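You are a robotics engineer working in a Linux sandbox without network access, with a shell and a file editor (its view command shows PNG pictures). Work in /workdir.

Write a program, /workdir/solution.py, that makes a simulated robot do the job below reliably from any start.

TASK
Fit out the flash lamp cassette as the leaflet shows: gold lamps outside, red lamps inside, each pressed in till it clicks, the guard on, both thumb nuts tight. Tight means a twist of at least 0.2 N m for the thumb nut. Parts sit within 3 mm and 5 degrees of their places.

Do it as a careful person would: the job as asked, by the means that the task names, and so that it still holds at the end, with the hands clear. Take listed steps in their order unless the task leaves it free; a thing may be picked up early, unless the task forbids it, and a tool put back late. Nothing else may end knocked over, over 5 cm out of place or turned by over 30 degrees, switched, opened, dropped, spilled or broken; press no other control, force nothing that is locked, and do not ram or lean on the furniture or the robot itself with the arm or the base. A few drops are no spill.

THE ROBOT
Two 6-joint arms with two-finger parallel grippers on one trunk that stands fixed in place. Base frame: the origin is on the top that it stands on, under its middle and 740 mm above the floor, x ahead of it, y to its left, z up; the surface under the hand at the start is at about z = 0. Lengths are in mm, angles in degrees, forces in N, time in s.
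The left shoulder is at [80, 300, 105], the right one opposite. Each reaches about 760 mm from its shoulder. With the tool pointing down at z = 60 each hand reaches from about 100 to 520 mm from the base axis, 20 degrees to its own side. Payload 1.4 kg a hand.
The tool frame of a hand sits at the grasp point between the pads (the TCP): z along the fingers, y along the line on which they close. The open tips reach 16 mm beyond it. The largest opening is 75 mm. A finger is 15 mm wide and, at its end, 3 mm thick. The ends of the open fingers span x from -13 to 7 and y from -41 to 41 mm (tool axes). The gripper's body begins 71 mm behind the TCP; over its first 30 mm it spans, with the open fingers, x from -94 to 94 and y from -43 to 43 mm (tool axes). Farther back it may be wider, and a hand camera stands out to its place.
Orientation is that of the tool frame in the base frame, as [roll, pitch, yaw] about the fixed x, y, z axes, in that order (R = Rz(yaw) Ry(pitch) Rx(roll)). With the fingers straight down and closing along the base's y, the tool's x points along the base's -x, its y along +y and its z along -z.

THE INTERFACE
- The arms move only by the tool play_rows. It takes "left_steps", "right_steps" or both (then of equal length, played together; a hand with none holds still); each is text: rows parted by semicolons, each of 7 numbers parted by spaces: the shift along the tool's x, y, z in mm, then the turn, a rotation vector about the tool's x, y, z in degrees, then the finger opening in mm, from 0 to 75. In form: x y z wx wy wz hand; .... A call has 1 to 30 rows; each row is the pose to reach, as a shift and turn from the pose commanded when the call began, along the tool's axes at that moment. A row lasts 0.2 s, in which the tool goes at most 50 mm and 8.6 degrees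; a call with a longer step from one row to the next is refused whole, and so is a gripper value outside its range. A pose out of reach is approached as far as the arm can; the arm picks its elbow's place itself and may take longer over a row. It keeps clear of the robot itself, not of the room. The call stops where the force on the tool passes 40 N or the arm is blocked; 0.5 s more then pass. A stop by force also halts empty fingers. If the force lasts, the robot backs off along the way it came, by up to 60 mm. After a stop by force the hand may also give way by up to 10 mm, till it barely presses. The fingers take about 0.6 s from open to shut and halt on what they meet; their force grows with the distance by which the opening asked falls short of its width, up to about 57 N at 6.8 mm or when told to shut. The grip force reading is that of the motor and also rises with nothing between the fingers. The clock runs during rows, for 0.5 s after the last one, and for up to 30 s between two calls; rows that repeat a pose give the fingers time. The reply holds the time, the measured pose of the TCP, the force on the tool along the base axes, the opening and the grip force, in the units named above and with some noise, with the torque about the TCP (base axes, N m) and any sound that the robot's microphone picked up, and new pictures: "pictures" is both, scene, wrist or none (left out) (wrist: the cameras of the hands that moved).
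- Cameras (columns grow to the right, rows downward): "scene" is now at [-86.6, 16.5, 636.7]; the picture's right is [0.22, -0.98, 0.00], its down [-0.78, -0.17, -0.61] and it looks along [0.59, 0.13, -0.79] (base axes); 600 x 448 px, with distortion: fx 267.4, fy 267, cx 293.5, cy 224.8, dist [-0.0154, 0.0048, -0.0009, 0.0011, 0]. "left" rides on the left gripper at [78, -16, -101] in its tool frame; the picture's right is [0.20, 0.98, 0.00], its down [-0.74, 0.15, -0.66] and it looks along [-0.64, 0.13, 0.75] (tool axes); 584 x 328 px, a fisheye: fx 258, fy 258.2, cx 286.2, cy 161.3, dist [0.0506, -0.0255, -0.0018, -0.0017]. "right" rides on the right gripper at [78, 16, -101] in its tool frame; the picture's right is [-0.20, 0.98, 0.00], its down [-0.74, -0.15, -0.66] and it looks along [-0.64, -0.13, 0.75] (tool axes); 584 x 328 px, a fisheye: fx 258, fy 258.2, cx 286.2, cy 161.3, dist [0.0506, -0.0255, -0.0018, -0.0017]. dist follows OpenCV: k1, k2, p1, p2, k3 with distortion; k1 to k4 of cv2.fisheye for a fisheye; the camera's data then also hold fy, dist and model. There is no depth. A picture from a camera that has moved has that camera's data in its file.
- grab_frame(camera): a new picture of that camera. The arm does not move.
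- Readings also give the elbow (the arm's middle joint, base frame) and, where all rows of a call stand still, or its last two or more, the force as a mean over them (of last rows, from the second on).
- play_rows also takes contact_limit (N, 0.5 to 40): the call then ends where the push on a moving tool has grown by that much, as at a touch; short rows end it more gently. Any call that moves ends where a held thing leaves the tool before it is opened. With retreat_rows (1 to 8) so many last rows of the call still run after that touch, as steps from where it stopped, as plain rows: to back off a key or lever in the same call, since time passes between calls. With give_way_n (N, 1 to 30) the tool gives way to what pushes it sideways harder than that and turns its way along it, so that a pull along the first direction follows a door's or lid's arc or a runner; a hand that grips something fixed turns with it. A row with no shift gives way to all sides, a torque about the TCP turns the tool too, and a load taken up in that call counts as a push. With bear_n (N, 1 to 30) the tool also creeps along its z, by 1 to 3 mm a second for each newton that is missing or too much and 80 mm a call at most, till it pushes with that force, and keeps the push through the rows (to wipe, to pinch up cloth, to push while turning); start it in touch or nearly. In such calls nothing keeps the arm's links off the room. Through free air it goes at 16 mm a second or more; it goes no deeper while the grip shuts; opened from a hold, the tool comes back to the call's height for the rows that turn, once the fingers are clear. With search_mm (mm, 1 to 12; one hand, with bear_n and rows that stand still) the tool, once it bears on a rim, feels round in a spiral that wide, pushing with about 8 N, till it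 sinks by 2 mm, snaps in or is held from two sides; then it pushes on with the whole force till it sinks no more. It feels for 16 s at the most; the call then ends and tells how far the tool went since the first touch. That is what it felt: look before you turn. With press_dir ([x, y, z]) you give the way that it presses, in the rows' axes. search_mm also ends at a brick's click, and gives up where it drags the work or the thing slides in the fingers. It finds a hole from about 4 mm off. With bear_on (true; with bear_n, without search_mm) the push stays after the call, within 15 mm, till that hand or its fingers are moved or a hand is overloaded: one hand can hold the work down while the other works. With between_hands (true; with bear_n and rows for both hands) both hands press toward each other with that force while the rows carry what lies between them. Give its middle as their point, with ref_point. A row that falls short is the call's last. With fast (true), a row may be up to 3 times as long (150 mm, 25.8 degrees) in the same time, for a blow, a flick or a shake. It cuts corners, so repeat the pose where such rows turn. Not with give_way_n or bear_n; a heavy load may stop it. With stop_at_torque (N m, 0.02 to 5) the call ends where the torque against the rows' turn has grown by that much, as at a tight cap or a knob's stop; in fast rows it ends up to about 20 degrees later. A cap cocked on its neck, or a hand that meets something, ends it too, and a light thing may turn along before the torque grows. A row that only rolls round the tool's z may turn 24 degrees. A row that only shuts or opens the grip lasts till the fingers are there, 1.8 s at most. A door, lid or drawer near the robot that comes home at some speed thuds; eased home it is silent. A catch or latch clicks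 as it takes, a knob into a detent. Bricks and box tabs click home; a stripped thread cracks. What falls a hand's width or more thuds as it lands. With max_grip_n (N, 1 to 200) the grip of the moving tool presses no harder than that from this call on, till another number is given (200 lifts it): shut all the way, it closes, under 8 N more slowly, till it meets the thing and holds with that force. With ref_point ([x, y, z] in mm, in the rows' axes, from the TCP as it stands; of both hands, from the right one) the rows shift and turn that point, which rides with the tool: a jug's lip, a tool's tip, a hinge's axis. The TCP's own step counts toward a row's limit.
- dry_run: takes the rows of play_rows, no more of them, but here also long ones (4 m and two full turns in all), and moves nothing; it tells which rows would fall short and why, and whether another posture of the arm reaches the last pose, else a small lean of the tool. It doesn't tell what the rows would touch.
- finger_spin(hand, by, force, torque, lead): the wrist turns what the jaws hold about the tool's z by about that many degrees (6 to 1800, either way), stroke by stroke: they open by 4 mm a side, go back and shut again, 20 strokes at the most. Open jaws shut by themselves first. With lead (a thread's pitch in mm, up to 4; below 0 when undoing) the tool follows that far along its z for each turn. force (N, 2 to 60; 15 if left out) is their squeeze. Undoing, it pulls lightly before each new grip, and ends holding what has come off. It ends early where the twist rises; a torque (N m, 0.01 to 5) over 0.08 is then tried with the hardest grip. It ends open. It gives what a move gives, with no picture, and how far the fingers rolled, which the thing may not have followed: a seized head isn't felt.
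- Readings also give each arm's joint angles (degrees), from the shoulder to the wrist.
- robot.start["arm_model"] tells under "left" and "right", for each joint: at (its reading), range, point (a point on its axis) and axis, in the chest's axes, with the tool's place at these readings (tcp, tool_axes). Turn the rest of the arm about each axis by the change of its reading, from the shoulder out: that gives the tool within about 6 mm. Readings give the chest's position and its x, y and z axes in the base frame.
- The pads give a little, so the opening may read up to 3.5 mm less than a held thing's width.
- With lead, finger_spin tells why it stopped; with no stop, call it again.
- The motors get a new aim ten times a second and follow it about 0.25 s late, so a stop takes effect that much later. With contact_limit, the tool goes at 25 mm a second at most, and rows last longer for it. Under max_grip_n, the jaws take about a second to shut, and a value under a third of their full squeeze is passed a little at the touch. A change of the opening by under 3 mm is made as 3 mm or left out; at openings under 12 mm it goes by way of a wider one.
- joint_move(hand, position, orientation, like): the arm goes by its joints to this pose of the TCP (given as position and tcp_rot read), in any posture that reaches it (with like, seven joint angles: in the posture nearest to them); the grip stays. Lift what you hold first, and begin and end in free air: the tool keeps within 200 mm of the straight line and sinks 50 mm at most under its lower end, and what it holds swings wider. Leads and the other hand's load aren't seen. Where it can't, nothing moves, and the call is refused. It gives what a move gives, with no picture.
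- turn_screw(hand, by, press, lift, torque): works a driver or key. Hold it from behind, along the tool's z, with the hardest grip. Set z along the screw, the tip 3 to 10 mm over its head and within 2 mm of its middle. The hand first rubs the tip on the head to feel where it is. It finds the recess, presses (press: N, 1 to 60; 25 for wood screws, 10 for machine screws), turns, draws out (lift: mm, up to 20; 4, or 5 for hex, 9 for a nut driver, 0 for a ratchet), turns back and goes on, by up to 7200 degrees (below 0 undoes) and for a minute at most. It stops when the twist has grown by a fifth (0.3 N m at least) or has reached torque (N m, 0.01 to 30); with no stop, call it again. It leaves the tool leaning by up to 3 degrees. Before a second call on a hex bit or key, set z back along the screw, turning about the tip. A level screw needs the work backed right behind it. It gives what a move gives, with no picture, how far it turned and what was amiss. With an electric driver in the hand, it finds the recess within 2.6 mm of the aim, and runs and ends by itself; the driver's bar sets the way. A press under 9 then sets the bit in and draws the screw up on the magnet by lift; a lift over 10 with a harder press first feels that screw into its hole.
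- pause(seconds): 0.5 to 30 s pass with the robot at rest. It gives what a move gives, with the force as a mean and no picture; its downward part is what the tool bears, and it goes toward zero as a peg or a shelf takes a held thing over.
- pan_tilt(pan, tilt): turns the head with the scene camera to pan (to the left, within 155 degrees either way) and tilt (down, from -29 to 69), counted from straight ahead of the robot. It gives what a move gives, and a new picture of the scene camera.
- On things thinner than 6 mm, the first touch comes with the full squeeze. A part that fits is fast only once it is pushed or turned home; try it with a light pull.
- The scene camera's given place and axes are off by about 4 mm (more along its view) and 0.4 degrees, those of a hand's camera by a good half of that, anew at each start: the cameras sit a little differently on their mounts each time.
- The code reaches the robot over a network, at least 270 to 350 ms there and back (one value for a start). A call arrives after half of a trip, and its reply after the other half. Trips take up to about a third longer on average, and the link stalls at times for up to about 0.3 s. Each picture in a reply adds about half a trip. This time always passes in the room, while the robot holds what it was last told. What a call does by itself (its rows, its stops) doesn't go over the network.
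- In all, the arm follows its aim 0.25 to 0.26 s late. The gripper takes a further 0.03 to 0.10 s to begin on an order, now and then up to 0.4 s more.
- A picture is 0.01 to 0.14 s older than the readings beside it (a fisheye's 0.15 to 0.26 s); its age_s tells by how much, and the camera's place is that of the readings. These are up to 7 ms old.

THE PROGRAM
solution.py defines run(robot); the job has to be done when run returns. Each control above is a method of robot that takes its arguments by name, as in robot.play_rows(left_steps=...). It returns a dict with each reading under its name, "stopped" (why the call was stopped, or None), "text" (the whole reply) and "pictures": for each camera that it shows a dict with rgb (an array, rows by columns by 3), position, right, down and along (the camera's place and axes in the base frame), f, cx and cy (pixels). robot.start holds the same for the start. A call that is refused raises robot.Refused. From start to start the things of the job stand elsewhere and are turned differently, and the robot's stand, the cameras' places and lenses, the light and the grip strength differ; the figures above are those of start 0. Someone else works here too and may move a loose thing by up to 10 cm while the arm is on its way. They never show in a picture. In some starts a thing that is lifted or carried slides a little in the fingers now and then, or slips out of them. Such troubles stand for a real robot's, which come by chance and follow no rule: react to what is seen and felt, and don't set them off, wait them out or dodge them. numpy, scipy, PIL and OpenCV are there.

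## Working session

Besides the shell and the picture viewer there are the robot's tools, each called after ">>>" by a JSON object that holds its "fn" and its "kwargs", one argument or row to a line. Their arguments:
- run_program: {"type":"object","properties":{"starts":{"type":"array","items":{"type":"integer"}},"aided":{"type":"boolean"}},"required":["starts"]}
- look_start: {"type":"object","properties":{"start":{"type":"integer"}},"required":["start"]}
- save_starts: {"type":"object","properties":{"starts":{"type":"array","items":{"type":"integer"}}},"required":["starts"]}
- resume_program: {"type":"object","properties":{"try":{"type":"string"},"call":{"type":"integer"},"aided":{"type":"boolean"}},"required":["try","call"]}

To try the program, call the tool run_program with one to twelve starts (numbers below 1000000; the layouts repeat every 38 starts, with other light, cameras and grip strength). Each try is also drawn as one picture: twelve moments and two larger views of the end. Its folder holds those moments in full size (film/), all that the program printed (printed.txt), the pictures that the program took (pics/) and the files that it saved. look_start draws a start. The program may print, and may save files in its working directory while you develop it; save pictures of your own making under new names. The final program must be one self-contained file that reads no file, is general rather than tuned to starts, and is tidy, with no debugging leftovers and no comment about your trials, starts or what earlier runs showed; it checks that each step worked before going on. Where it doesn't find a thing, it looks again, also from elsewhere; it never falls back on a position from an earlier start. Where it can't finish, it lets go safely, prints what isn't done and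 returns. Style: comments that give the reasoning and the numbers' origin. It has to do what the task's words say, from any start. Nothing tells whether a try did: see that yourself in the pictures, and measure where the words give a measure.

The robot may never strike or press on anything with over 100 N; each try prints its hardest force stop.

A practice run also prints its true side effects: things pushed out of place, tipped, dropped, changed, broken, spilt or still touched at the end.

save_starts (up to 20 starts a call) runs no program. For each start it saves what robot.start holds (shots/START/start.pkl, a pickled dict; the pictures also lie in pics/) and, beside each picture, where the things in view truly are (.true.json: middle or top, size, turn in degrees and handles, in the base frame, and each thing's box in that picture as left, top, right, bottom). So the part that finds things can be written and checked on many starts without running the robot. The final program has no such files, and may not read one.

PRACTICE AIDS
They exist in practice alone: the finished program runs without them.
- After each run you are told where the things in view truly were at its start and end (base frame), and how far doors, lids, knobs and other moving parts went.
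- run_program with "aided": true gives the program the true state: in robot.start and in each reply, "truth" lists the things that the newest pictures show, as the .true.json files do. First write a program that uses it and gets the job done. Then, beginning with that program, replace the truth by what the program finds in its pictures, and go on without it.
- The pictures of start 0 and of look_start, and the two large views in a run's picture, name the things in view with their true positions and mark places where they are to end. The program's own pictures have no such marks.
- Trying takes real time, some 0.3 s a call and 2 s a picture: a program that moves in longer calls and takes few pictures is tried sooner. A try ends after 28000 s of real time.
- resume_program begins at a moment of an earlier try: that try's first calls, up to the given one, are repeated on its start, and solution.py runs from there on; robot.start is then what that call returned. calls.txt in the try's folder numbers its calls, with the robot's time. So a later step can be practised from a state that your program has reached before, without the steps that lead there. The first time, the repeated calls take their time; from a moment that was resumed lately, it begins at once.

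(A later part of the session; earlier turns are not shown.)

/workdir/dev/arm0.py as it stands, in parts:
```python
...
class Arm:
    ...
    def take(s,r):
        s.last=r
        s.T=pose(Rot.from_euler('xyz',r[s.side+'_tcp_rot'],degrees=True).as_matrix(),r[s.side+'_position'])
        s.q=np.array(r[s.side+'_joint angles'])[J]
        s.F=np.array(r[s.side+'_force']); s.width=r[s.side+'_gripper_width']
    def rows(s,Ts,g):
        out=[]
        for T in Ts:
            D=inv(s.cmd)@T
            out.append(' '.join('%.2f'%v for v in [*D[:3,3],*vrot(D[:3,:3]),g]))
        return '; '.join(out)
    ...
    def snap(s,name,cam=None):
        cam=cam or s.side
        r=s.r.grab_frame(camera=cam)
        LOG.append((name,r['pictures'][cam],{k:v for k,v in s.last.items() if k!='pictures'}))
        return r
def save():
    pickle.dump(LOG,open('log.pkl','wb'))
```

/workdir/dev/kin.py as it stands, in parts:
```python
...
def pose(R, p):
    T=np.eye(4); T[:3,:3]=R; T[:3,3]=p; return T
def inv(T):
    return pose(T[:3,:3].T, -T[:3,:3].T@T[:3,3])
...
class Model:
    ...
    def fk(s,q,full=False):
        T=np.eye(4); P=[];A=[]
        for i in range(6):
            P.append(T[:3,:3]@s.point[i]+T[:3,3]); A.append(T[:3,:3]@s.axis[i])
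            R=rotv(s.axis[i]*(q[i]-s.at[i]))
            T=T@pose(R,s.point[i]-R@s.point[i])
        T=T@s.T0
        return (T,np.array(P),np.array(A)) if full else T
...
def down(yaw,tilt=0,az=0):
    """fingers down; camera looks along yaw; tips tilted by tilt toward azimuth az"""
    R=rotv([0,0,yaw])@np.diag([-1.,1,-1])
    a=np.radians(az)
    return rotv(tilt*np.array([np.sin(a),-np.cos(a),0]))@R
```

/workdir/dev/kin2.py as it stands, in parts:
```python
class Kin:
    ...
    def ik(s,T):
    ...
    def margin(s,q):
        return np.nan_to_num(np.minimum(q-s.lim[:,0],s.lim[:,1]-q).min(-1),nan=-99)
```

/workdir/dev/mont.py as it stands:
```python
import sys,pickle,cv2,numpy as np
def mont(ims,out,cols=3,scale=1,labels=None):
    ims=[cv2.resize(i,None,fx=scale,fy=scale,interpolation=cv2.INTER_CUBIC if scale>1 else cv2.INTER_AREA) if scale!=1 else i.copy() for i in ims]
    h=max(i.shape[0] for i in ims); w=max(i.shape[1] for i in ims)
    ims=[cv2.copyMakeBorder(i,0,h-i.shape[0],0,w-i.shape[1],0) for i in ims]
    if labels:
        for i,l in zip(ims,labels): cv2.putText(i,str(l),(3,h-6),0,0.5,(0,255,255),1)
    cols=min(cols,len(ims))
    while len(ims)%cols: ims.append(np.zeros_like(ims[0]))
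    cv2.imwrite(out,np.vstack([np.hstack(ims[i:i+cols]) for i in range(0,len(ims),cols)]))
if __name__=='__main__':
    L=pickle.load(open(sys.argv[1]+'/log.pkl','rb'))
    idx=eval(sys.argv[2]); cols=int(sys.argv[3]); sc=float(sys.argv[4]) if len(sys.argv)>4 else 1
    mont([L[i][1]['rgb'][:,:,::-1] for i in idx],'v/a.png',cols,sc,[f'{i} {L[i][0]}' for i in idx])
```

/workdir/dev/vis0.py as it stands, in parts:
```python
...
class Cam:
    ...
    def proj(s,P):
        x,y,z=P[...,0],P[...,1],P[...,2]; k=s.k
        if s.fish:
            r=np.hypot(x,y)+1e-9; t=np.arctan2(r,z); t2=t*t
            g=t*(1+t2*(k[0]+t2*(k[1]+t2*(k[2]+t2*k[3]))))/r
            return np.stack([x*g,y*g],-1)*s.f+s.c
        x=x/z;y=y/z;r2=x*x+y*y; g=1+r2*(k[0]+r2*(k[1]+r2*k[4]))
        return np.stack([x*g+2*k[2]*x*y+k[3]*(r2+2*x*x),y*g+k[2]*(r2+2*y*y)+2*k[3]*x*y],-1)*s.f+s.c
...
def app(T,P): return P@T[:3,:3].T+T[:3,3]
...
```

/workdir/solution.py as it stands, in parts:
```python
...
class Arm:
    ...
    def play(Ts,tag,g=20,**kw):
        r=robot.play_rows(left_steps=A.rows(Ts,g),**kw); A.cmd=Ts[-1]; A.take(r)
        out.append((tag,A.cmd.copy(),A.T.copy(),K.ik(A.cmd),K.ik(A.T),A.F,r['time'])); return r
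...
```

View /workdir/start0/pics/000_scene.png

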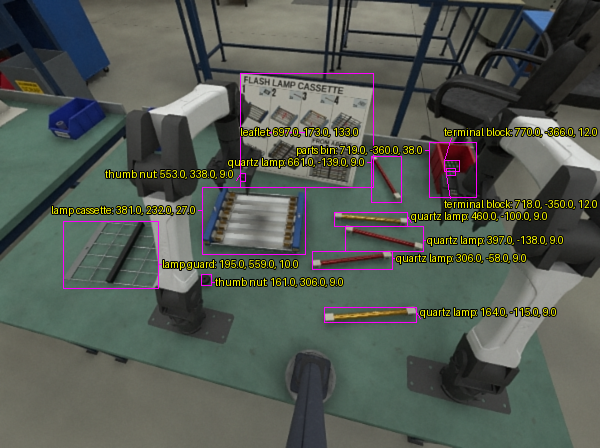

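```bash
cd /workdir && python3 dev/mont.py runs/003_start0 "[1,5,9,15,19,20,21,22,23,25,26,27]" 3 1
```

```text
(no output)
```

View /workdir/v/a.png

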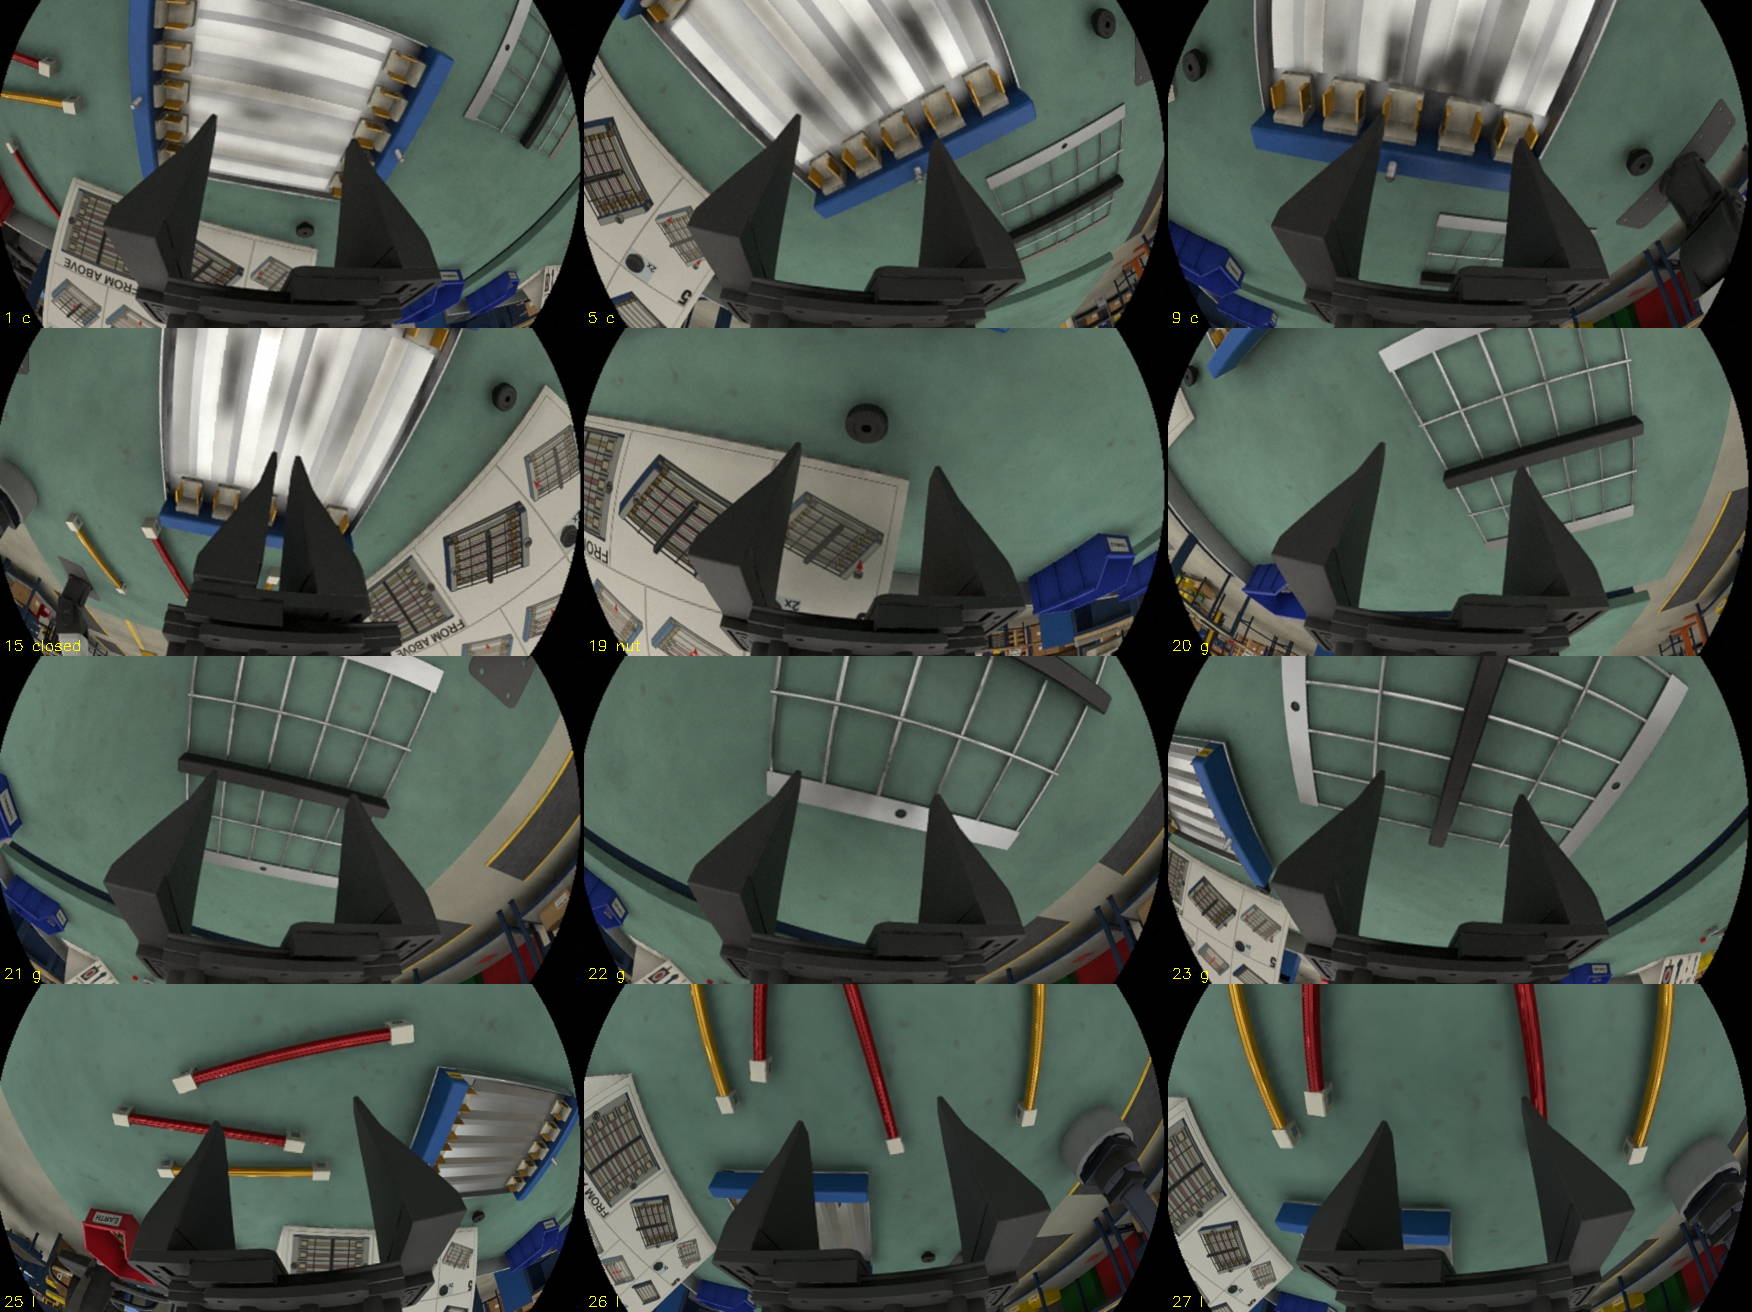

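```bash
cd /workdir && python3 - <<'E'
import pickle,sys,cv2,numpy as np
sys.path.insert(0,'dev')
from mont import mont
L=pickle.load(open('runs/003_start0/log.pkl','rb'))
def crop(i,u,v,r=45): 
    a=L[i][1]['rgb'][:,:,::-1]; a=cv2.copyMakeBorder(a,r,r,r,r,0); a=a[v:v+2*r,u:u+2*r]
    return (255*(a/255.)**.7).astype(np.uint8)
ims=[crop(19,283,95),crop(9,470,162),crop(5,520,25),crop(27,148,118),crop(27,115,150),crop(25,185,97),crop(25,400,50),crop(22,316,157),crop(22,520,45),crop(21,190,110),crop(20,465,98),crop(23,270,180),crop(22,200,125),crop(22,420,180),crop(9,392,165),crop(9,345,110)]
mont(ims,'v/a.png',4,4.5)
E
```

```text
(no output)
```

View /workdir/v/a.png

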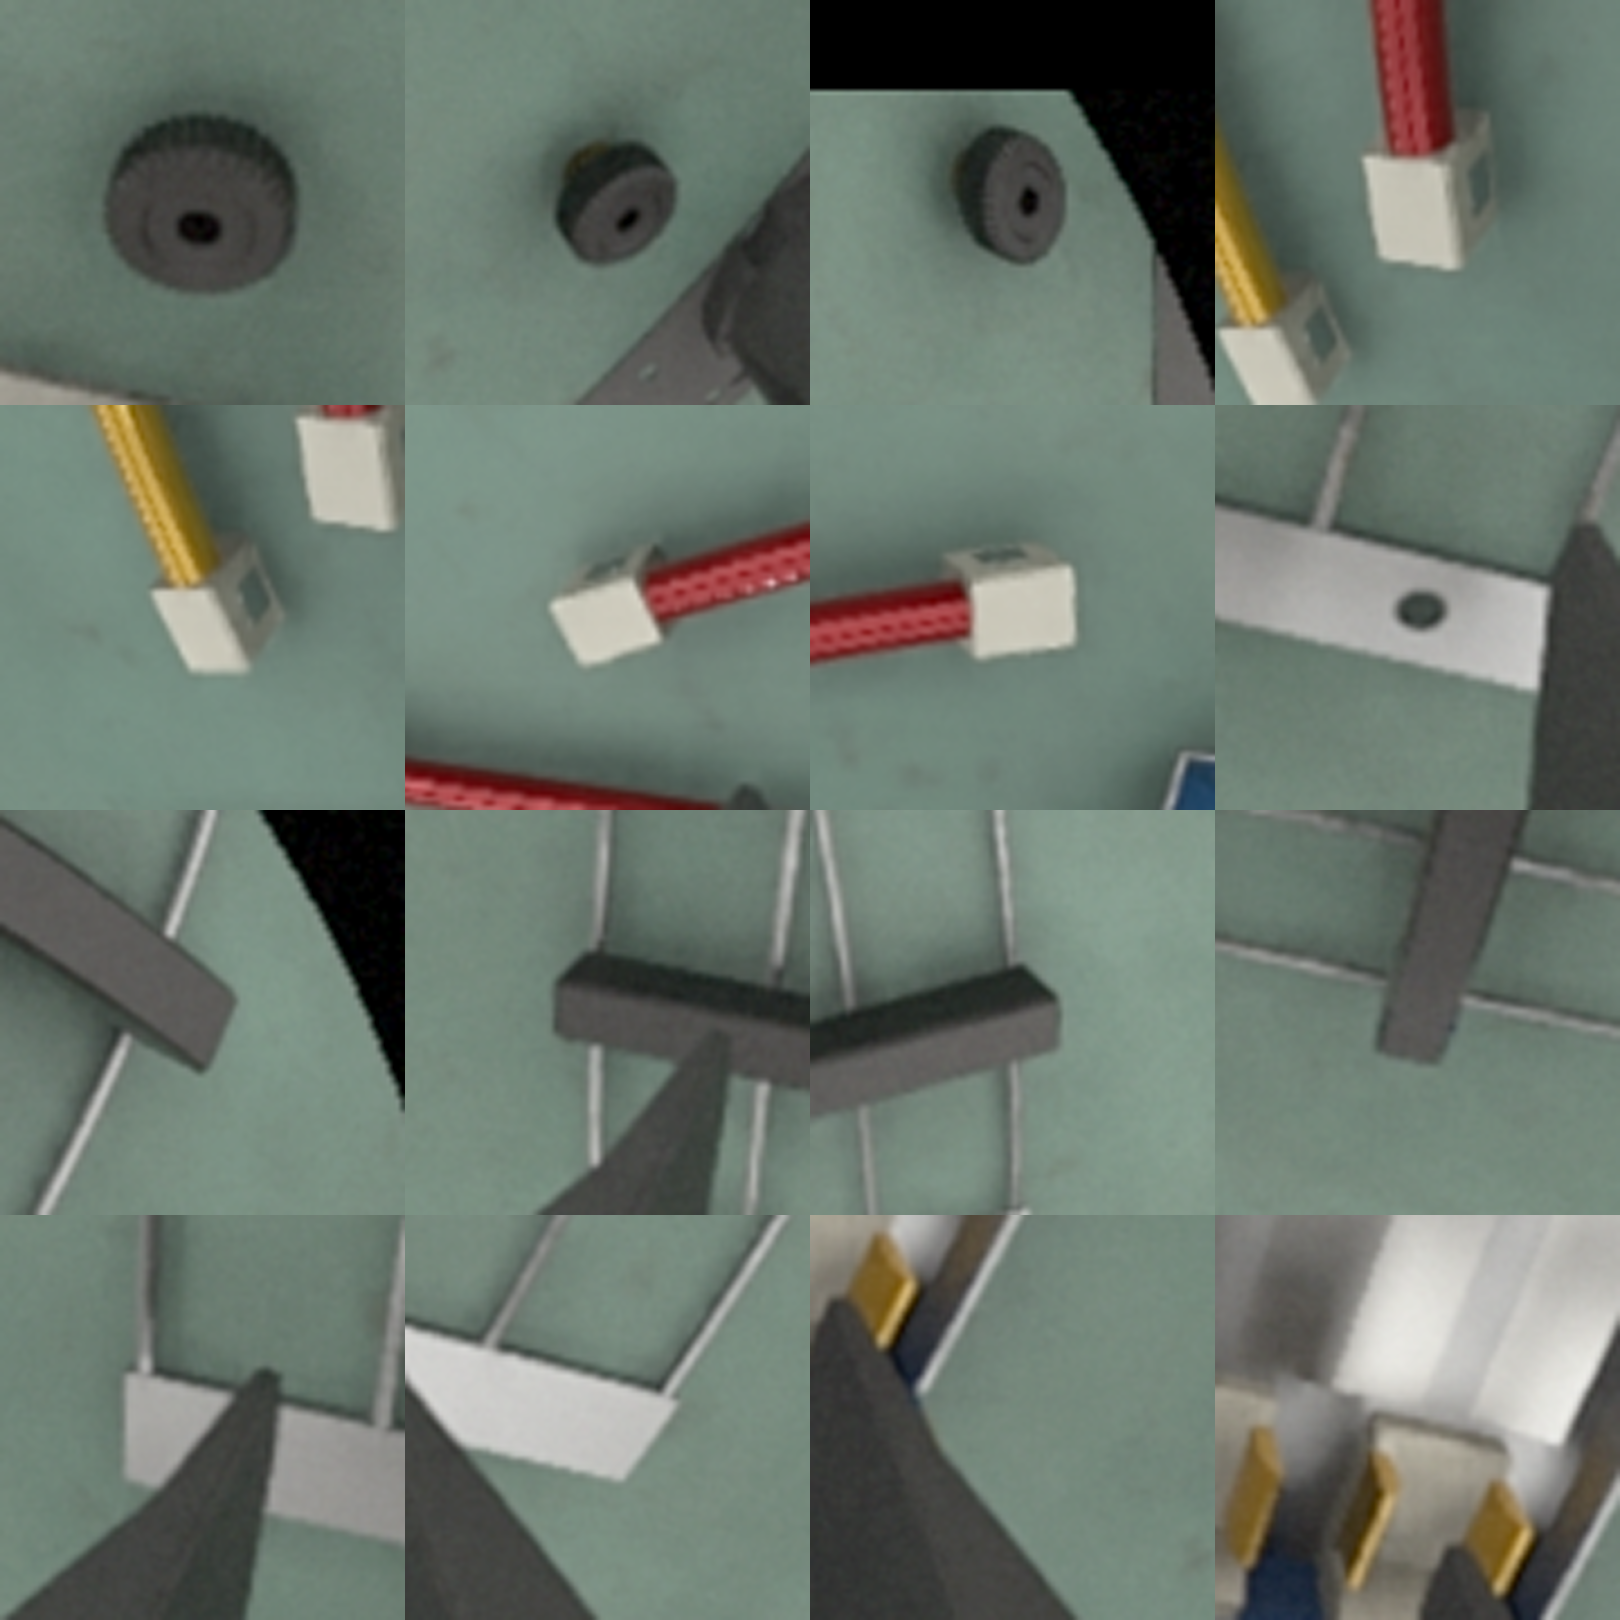

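```bash
cd /workdir && cat > dev/e4.py <<'E'
def run(robot):
    A=Arm(robot,'left'); B=Arm(robot,'right'); KA=Kin(robot.start,'left'); KB=Kin(robot.start,'right')
    def jgo(a,K,T,g):
        q0=K.ik(a.cmd); q1=K.ik(T); print('margin',K.margin(q1))
        n=int(np.abs(q1-q0).sum()/7)+2; F0=T@inv(K.m.fk(q1))
        Ts=[F0@K.m.fk(q0+(q1-q0)*k/n) for k in range(1,n+1)]+[T]*3
        while Ts:
            part,Ts=Ts[:30],Ts[30:]
            r=robot.play_rows(**{a.side+'_steps':a.rows(part,g)}); a.cmd=part[-1]; a.take(r)
            if r['stopped']: print(r['stopped']); a.cmd=a.T.copy(); break
    for a,K,y in ((A,KA,300),(B,KB,-420)):
        for g in (75,50,27,12,0):
            jgo(a,K,pose(down(0),[250,y,100]) if a is B else pose(down(0,0),[330,330,100]),g); 
            r=robot.pause(seconds=1); a.take(r); a.snap('own%d'%g)
    # right gripper shown to the left camera
    jgo(A,KA,pose(down(-90,45,-90),[300,60,200]),75)
    for yaw,tilt in ((90,0),(0,0),(180,0)):
        T=pose(down(yaw,tilt,90),[300,-90,150])
        if KB.margin(KB.ik(T))<1: print('skip',yaw); continue
        for g in (30,0):
            jgo(B,KB,T,g); r=robot.pause(seconds=1); A.take(r); A.snap('other %d %d'%(yaw,g))
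    save()
E
cat dev/kin.py dev/kin2.py dev/arm0.py dev/e4.py > solution.py; python3 - <<'E'
import json
for s in (2,3,4,5,6,7):
    print(s,[(t['name'][:7],t['centre'][:2]) for t in json.load(open(f'/workdir/shots/{s}/pics/000_scene.true.json'))['things'] if t['name'] in('lamp cassette','lamp guard')])
E
```

```text
2 [('lamp ca', [421.0, 67.0]), ('lamp gu', [300.0, 484.0])]
3 [('lamp ca', [449.0, -13.0]), ('lamp gu', [424.0, 327.0])]
4 [('lamp ca', [396.0, 142.0]), ('lamp gu', [416.0, 481.0])]
5 [('lamp ca', [347.0, 85.0]), ('lamp gu', [377.0, 436.0])]
6 [('lamp ca', [409.0, 8.0]), ('lamp gu', [327.0, 367.0])]
7 [('lamp ca', [369.0, 220.0]), ('lamp gu', [407.0, 594.0])]
```

>>> {"fn": "run_program", "kwargs": {
  "starts": [2],
  "aided": true
}}

```text
start 2: the program ran to its end; ended at 76 s after 43 calls; force stops 0; side effects: none; picture: runs/007_start2/film.png
truly, at the start (base frame, mm): lamp cassette middle [421.0, 67.0, 27.0], turned -90.0 degrees; lamp guard middle [300.0, 484.0, 10.0], turned -74.0 degrees; quartz lamp middle [337.0, -203.0, 9.0], turned -89.0 degrees; quartz lamp middle [189.0, -125.0, 9.0], turned 91.0 degrees; quartz lamp middle [391.0, -221.0, 9.0], turned -87.0 degrees; quartz lamp middle [558.0, -302.0, 9.0], turned 112.0 degrees; quartz lamp middle [472.0, -220.0, 9.0], turned 94.0 degrees; thumb nut middle [253.0, 172.0, 9.0], turned 168.0 degrees; thumb nut middle [307.0, 264.0, 9.0], turned -12.0 degrees; leaflet middle [703.0, 189.0, 133.0], turned -92.0 degrees; terminal block middle [718.0, -450.0, 12.0], turned 91.0 degrees; parts bin middle [719.0, -460.0, 38.0], turned -86.0 degrees
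truly, at the end (base frame, mm): lamp cassette middle [421.0, 67.0, 27.0], turned -90.0 degrees; lamp guard middle [300.0, 484.0, 10.0], turned -74.0 degrees; quartz lamp middle [337.0, -203.0, 9.0], turned -89.0 degrees; quartz lamp middle [189.0, -125.0, 9.0], turned 91.0 degrees; quartz lamp middle [391.0, -221.0, 9.0], turned -87.0 degrees; quartz lamp middle [558.0, -302.0, 9.0], turned 112.0 degrees; quartz lamp middle [472.0, -220.0, 9.0], turned 94.0 degrees; thumb nut middle [253.0, 172.0, 9.0], turned 168.0 degrees; thumb nut middle [307.0, 264.0, 9.0], turned -12.0 degrees; leaflet middle [703.0, 189.0, 133.0], turned -92.0 degrees
margin 17.443415885772424
margin 17.443415885772424
margin 17.443415885772424
margin 17.443415885772424
margin 17.443415885772424
margin 18.282672533320977
margin 18.282672533320977
margin 18.282672533320977
margin 18.282672533320977
margin 18.282672533320977
margin 29.67945610417177
margin 4.118413783736301
margin 4.118413783736301
margin 3.827127069426382
margin 3.827127069426382
skip 180
```

```bash
cd /workdir && python3 - <<'E'
import pickle,sys,cv2,numpy as np
sys.path.insert(0,'dev')
from mont import mont
L=pickle.load(open('runs/007_start2/log.pkl','rb'))
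ims=[(255*(l[1]['rgb'][:,:,::-1]/255.)**.6).astype(np.uint8) for l in L]
mont(ims,'v/a.png',3,1,[f"{i} {l[0]} {l[2]['left_gripper_width']} {l[2]['right_gripper_width']}" for i,l in enumerate(L)])
E
```

```text
(no output)
```

View /workdir/v/a.png

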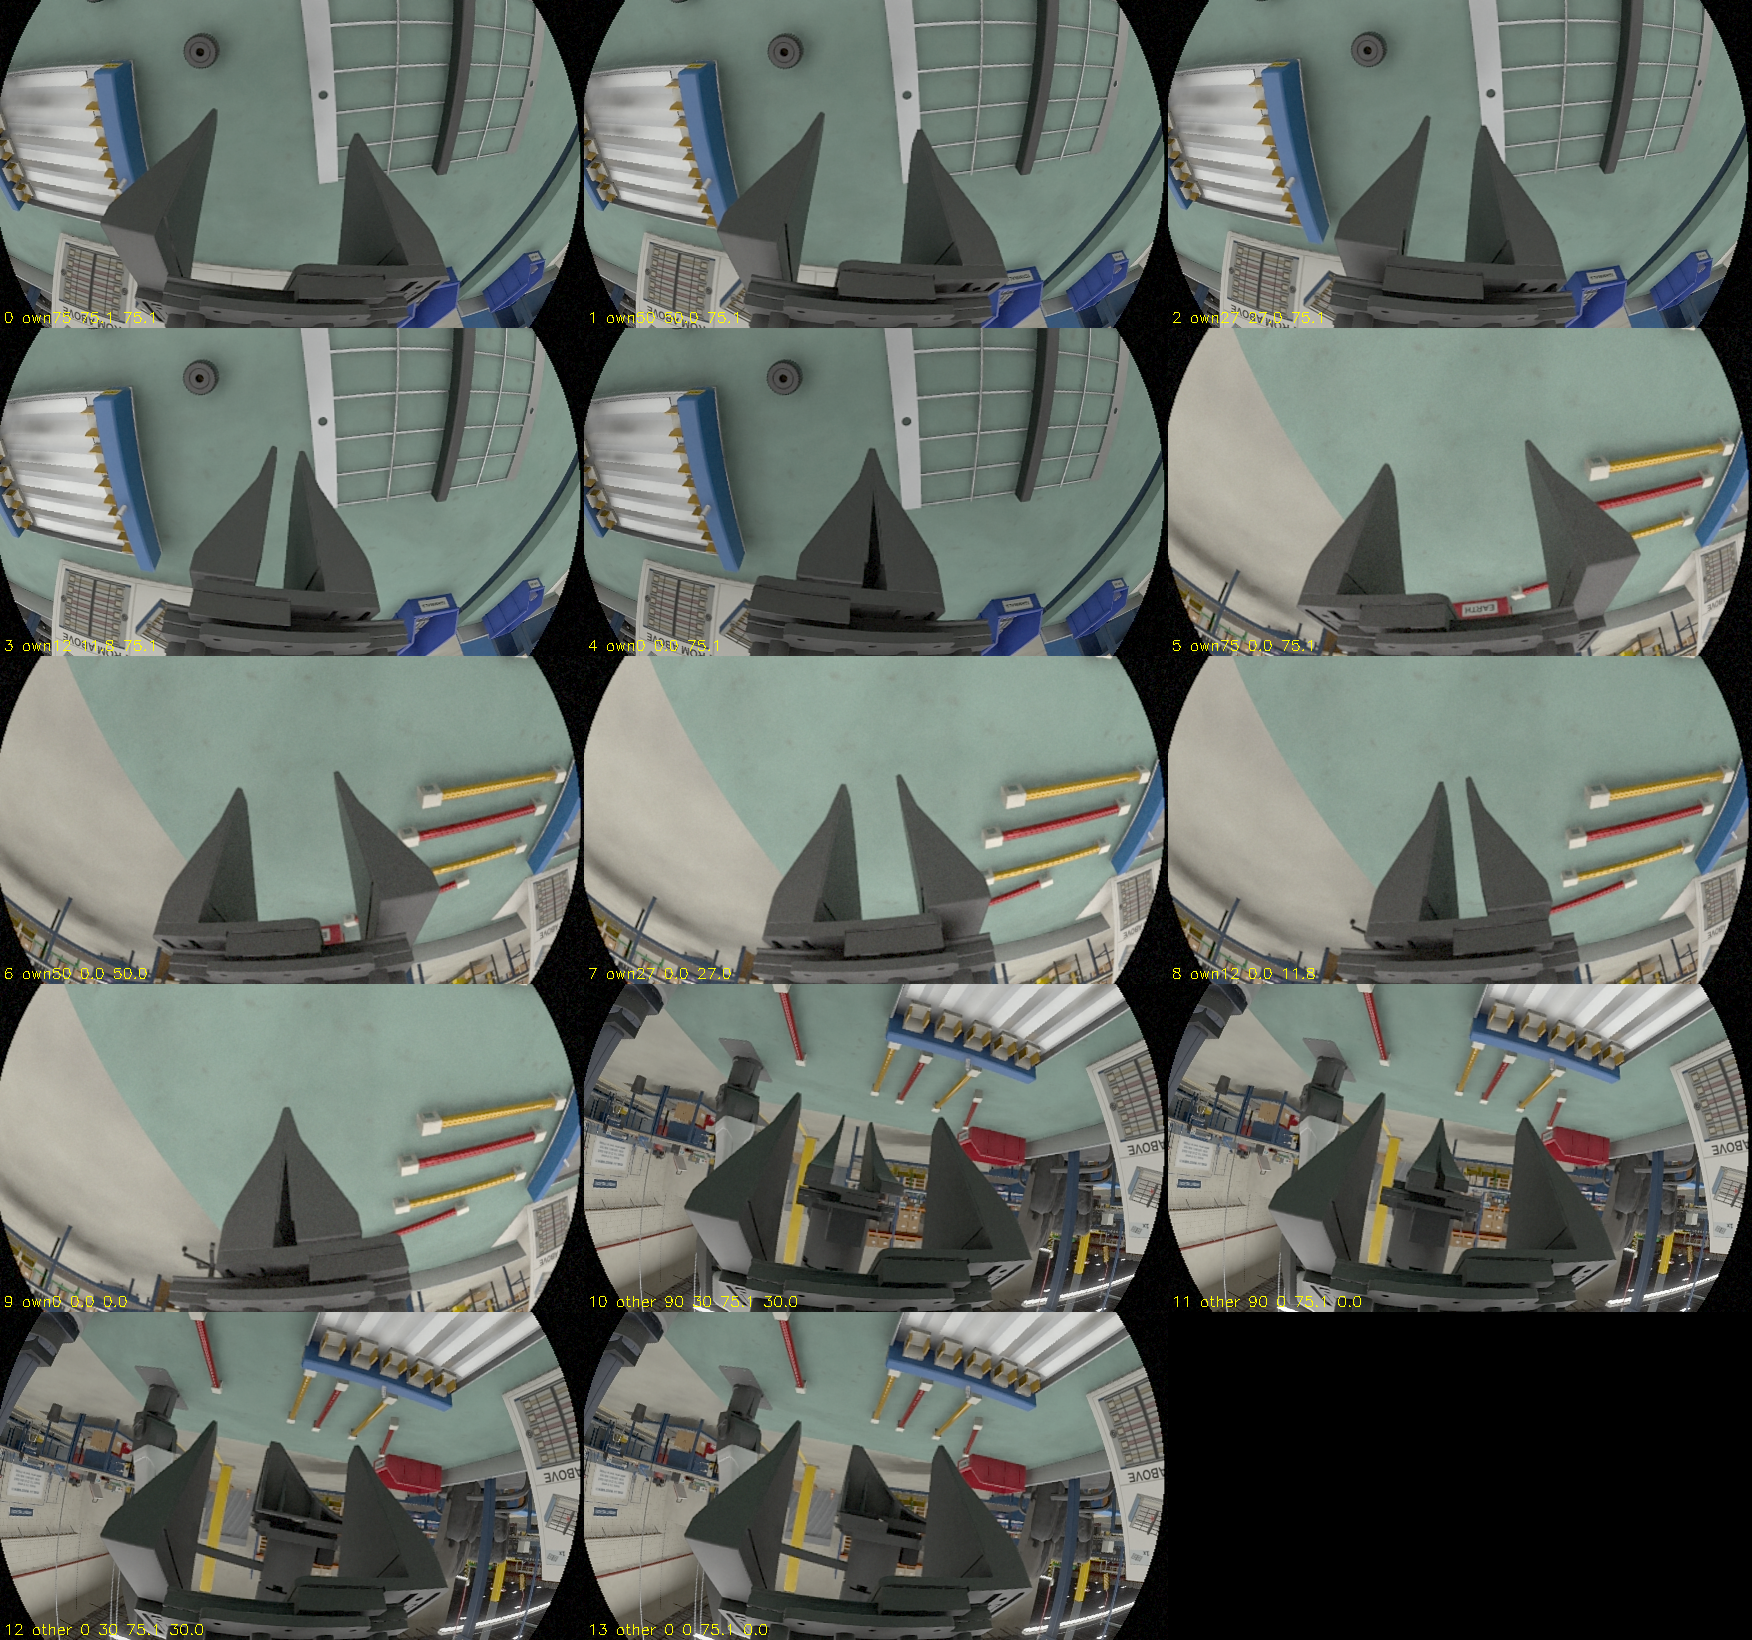

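```bash
cd /workdir && python3 - <<'E'
import pickle,sys,cv2,numpy as np
sys.path.insert(0,'dev')
from mont import mont
from vis0 import *
L=pickle.load(open('runs/007_start2/log.pkl','rb'))
ims=[]
for i in (11,13):
    c=Cam(L[i][1]); r=L[i][2]
    T=pose(Rot.from_euler('xyz',r['right_tcp_rot'],degrees=True).as_matrix(),r['right_position'])
    # rectify on the tool's xz plane (13) or yz plane (11)
    a,b=np.meshgrid(np.arange(-110,110,.25),np.arange(-150,70,.25))
    P=np.stack([a,0*a,b],-1) if i==13 else np.stack([0*a,a,b],-1)
    uv=c.proj(app(inv(c.T)@T,P)).astype(np.float32)
    im=cv2.remap((255*(c.rgb[:,:,::-1]/255.)**.5).astype(np.uint8),uv[...,0],uv[...,1],cv2.INTER_CUBIC)
    for k in range(0,880,40): im[k,::8]=(0,255,255); im[::8,k]=(0,255,255)
    cv2.circle(im,(440,600),4,(0,0,255),-1)
    ims.append(im)
mont(ims,'v/a.png',2,1)
E
```

```text
(no output)
```

View /workdir/v/a.png

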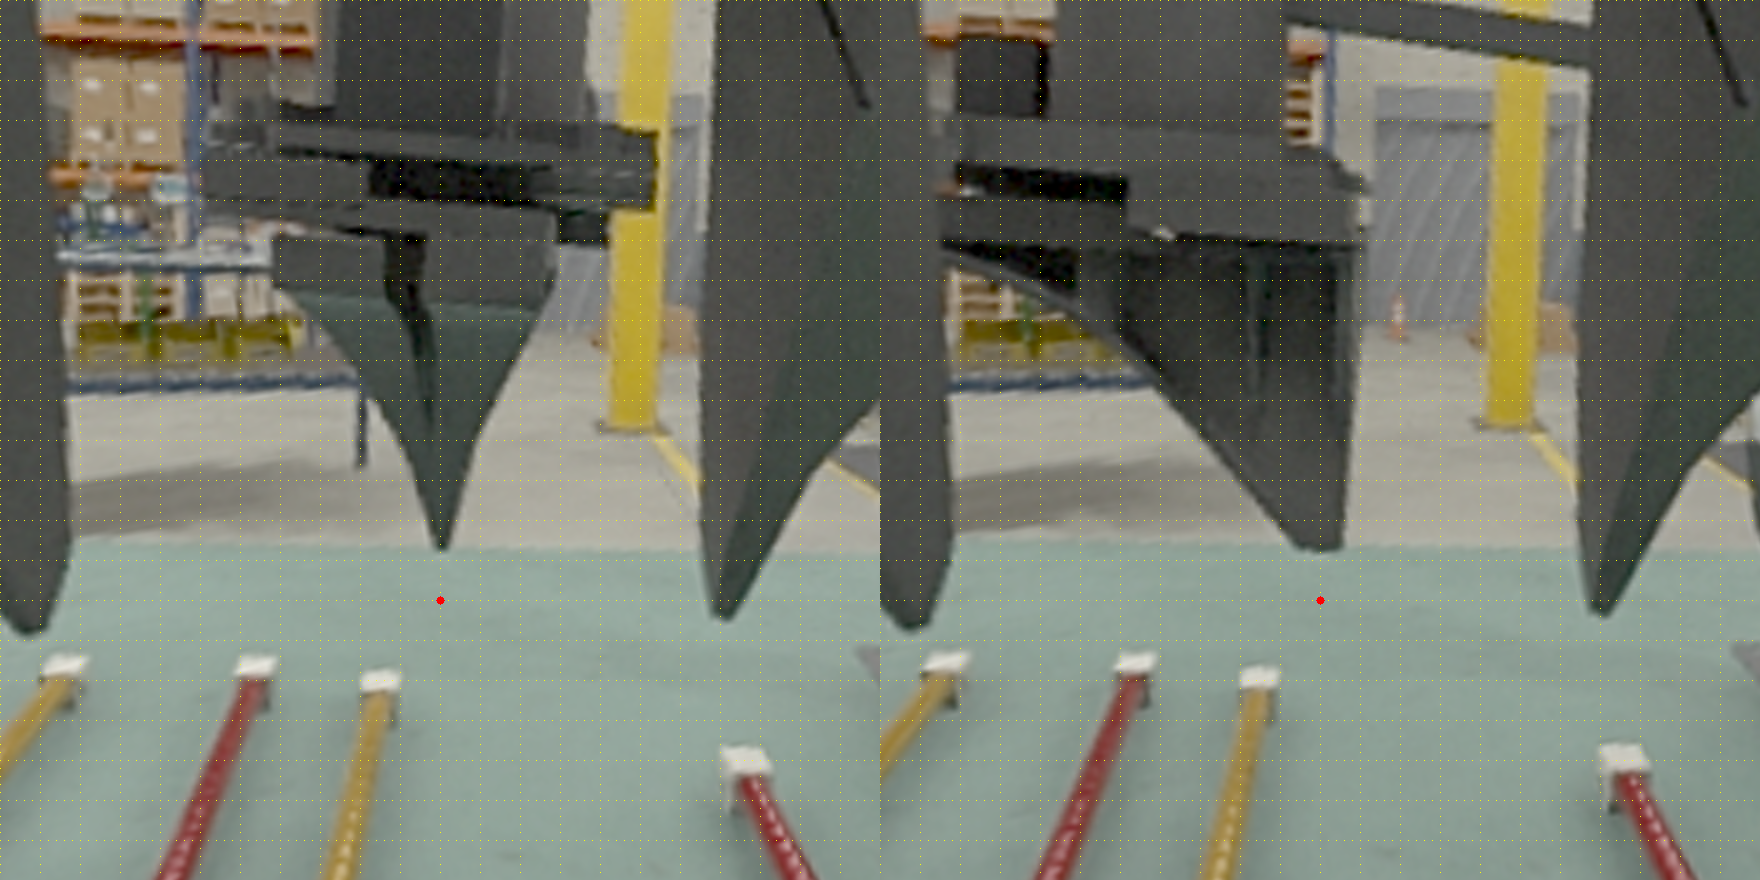

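```bash
mkdir -p /workdir/src && cd /workdir
cat > src/a_geometry.py <<'E'
"""Fit out the flash lamp cassette: red lamps, gold lamps, guard, thumb nuts.

The arms' readings are some degrees off, while the parts have about a millimetre
of play. So every picture is matched, edge by edge, with 3-D models of the parts,
and one Kalman filter learns from these matches both where the parts are and how
each arm errs. A part is steered home with it and its seat in the same picture.

Units: mm, degrees, N. A pose is a 4 x 4 matrix. A "read" pose is one as the
motors tell it; all others are true poses in the base frame.
"""
import itertools

import cv2
import numpy as np
from scipy.ndimage import map_coordinates
from scipy.spatial import ConvexHull
from scipy.spatial.transform import Rotation


class Trouble(Exception):
    """A step did not work; the text says what was seen or felt."""


# ---------------------------------------------------------------- geometry
# These helpers take single values as well as stacks of them.

X, Y, Z = np.eye(3)


def turn(vector):
    """Rotation matrix of a rotation vector in degrees."""
    vector = np.asarray(vector, float)
    flat = Rotation.from_rotvec(vector.reshape(-1, 3), degrees=True).as_matrix()
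    return flat.reshape(vector.shape + (3,))


def pose(place=(0, 0, 0), rotation=np.eye(3)):
    place, rotation = np.asarray(place, float), np.asarray(rotation, float)
    out = np.zeros(np.broadcast_shapes(place.shape[:-1], rotation.shape[:-2]) + (4, 4))
    out[..., :3, :3], out[..., :3, 3], out[..., 3, 3] = rotation, place, 1
    return out


def flat_pose(x, y, z, yaw):
    return pose([x, y, z], turn(Z * yaw))


def inverse(frame):
    return np.linalg.inv(frame)


def carry(frame, points):
    """Points (n x 3) given in a frame, seen from outside that frame."""
    return points @ np.swapaxes(frame[..., :3, :3], -1, -2) + frame[..., None, :3, 3]


def nudge(six):
    """Pose from a shift and a rotation vector."""
    six = np.asarray(six, float)
    return pose(six[..., :3], turn(six[..., 3:]))


def gap(start, end):
    """Shift and rotation vector that lead from one pose to another, in the first one's axes."""
    step = inverse(start) @ end
    vector = Rotation.from_matrix(step[..., :3, :3].reshape(-1, 3, 3)).as_rotvec(degrees=True)
    return np.concatenate([step[..., :3, 3], vector.reshape(step.shape[:-2] + (3,))], -1)


def about(point, vector):
    """The motion that turns the world by a rotation vector about a point."""
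    return pose(point, turn(vector)) @ pose(-np.asarray(point, float))


def raised(frame, height):
    return pose(np.multiply.outer(height, Z)) @ frame


def heading(vector):
    return np.degrees(np.arctan2(vector[..., 1], vector[..., 0]))


def length(vector):
    return np.linalg.norm(vector, axis=-1)


def unit(vector):
    return vector / (length(vector)[..., None] + 1e-9)


def ramp(value, zero, one):
    return np.clip((value - zero) / (one - zero), 0, 1)


def grid(*axes):
    return np.array(list(itertools.product(*axes)), float)
E
cat > dev/t15.py <<'E'
import pickle,sys,cv2,numpy as np,json
sys.path.insert(0,'dev')
from vis0 import *
np.set_printoptions(precision=2,suppress=True,linewidth=220)
# colour stats from scene pictures, after white balance on the table
def table(rgb):
    a=cv2.blur(rgb.astype(np.float32),(5,5))[::3,::3].reshape(-1,3)+1; gr=np.log(a[:,1]/a[:,0]); gb=np.log(a[:,1]/a[:,2])
    m=(gr>.08)&(gr<.45)&(gb>-.03)&(gb<.3)&(a[:,1]>45); return np.median(a[m],0),m.mean()
for s in range(38):
    d=pickle.load(open(f'shots/{s}/start.pkl','rb')); o=[]
    for c in ('scene','left','right'):
        t,m=table(d['pictures'][c]['rgb']); o+= [t.round(),round(m,2)]
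        rgb=d['pictures'][c]['rgb'].astype(np.float32); o.append(round(float(np.median(np.abs(rgb-cv2.blur(rgb,(3,3))))),1))
    print(s,*o)
E
python3 dev/t15.py
```

```text
0 [ 81. 103.  92.] 0.36 0.8 [ 85. 107.  93.] 0.35 0.9 [ 85. 108.  96.] 0.45 0.4
1 [77. 96. 84.] 0.26 0.8 [75. 96. 88.] 0.33 0.8 [ 81. 102.  88.] 0.43 0.6
2 [ 87. 109.  97.] 0.44 0.7 [64. 82. 72.] 0.44 0.7 [ 96. 119. 105.] 0.45 1.2
3 [76. 94. 83.] 0.38 0.7 [73. 86. 74.] 0.46 0.7 [74. 89. 77.] 0.45 0.6
4 [ 86. 107.  94.] 0.32 0.6 [84. 99. 85.] 0.35 1.2 [ 96. 116. 101.] 0.5 1.1
5 [ 86. 107.  94.] 0.48 1.6 [70. 87. 79.] 0.42 1.2 [ 83. 106.  95.] 0.46 0.7
6 [ 82. 103.  95.] 0.36 0.6 [68. 86. 78.] 0.5 1.0 [ 89. 108.  96.] 0.49 0.8
7 [77. 94. 79.] 0.42 0.7 [73. 88. 74.] 0.36 1.1 [ 90. 112. 101.] 0.45 1.3
8 [ 80. 100.  89.] 0.29 1.6 [79. 98. 88.] 0.32 0.8 [ 85. 102.  87.] 0.41 0.6
9 [ 84. 104.  96.] 0.36 0.9 [ 80. 100.  89.] 0.36 0.7 [ 87. 106.  95.] 0.5 0.9
10 [78. 98. 87.] 0.36 0.7 [ 87. 105.  95.] 0.46 1.1 [ 83. 105.  95.] 0.47 0.9
11 [74. 91. 82.] 0.28 1.2 [ 93. 115. 101.] 0.52 0.7 [ 87. 111. 101.] 0.5 0.6
12 [78. 98. 89.] 0.31 0.8 [78. 94. 84.] 0.44 1.1 [ 75. 111. 109.] 0.73 0.4
13 [76. 94. 82.] 0.36 0.7 [79. 98. 86.] 0.51 0.6 [ 88. 109.  97.] 0.46 0.7
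14 [77. 96. 85.] 0.37 1.3 [ 81. 101.  90.] 0.49 0.6 [ 97. 111.  94.] 0.45 1.7
15 [85. 98. 85.] 0.3 1.0 [74. 88. 75.] 0.41 0.7 [ 86. 104.  91.] 0.49 0.6
16 [ 80. 101.  92.] 0.39 1.2 [77. 92. 80.] 0.34 0.7 [ 87. 109.  97.] 0.44 0.9
17 [ 90. 112. 100.] 0.36 1.3 [ 89. 108.  97.] 0.53 0.8 [105. 130. 116.] 0.52 0.7
18 [ 84. 106.  95.] 0.34 0.7 [77. 98. 88.] 0.38 1.1 [78. 98. 86.] 0.51 0.6
19 [ 76. 100.  91.] 0.37 1.6 [ 86. 105.  94.] 0.34 0.7 [ 85. 103.  91.] 0.44 0.4
20 [72. 90. 81.] 0.31 1.2 [ 83. 102.  90.] 0.37 0.7 [78. 99. 89.] 0.46 0.7
21 [ 87. 106.  94.] 0.31 1.3 [ 83. 104.  94.] 0.43 1.3 [ 84. 109. 100.] 0.5 0.8
22 [ 96. 115. 101.] 0.28 1.4 [73. 90. 80.] 0.47 1.0 [ 82. 105.  95.] 0.52 1.6
23 [ 81. 101.  91.] 0.31 0.8 [76. 93. 83.] 0.37 0.6 [ 84. 107.  99.] 0.41 1.3
24 [ 91. 107.  91.] 0.35 1.3 [ 85. 103.  90.] 0.4 0.8 [ 98. 110.  91.] 0.45 1.3
25 [ 84. 108.  98.] 0.28 1.2 [ 91. 115. 106.] 0.57 1.0 [ 81. 108. 101.] 0.46 0.6
26 [ 92. 106.  89.] 0.31 1.0 [ 88. 110.  97.] 0.6 1.2 [76. 96. 85.] 0.41 1.3
27 [76. 91. 79.] 0.26 1.2 [ 82. 103.  95.] 0.42 0.6 [ 81. 101.  91.] 0.45 0.7
28 [ 90. 111.  97.] 0.35 0.9 [ 85. 103.  91.] 0.4 0.7 [ 89. 111.  98.] 0.5 1.2
29 [ 82. 102.  91.] 0.42 1.3 [66. 82. 71.] 0.45 0.7 [ 81. 100.  89.] 0.47 0.9
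30 [70. 93. 88.] 0.41 0.6 [ 94. 119. 108.] 0.56 0.7 [ 85. 108. 100.] 0.46 1.4
31 [ 89. 112. 101.] 0.45 0.7 [71. 89. 79.] 0.35 0.6 [ 82. 103.  93.] 0.49 1.0
32 [85. 99. 84.] 0.29 1.7 [72. 85. 75.] 0.43 0.7 [ 80. 101.  91.] 0.49 0.9
33 [82. 99. 85.] 0.31 1.0 [71. 86. 74.] 0.39 1.1 [77. 95. 83.] 0.49 1.1
34 [ 90. 110.  96.] 0.32 0.9 [ 85. 103.  89.] 0.49 0.7 [ 85. 106.  95.] 0.44 0.7
35 [82. 99. 86.] 0.32 0.9 [74. 92. 81.] 0.49 0.7 [ 98. 117. 100.] 0.54 0.6
36 [76. 95. 85.] 0.47 1.3 [80. 96. 83.] 0.39 0.9 [ 93. 115. 101.] 0.48 0.7
37 [ 85. 105.  93.] 0.41 1.6 [76. 94. 83.] 0.57 1.2 [77. 98. 88.] 0.49 0.8
```

```bash
cd /workdir && python3 - <<'E'
import pickle,sys,cv2,numpy as np
sys.path.insert(0,'dev')
from mont import mont
S=[(12,'right'),(12,'left'),(24,'right'),(14,'right'),(25,'left'),(25,'right'),(26,'left'),(37,'left'),(17,'right')]
mont([pickle.load(open(f'shots/{s}/start.pkl','rb'))['pictures'][c]['rgb'][:,:,::-1] for s,c in S],'v/a.png',3,1,S)
E
```

```text
(no output)
```

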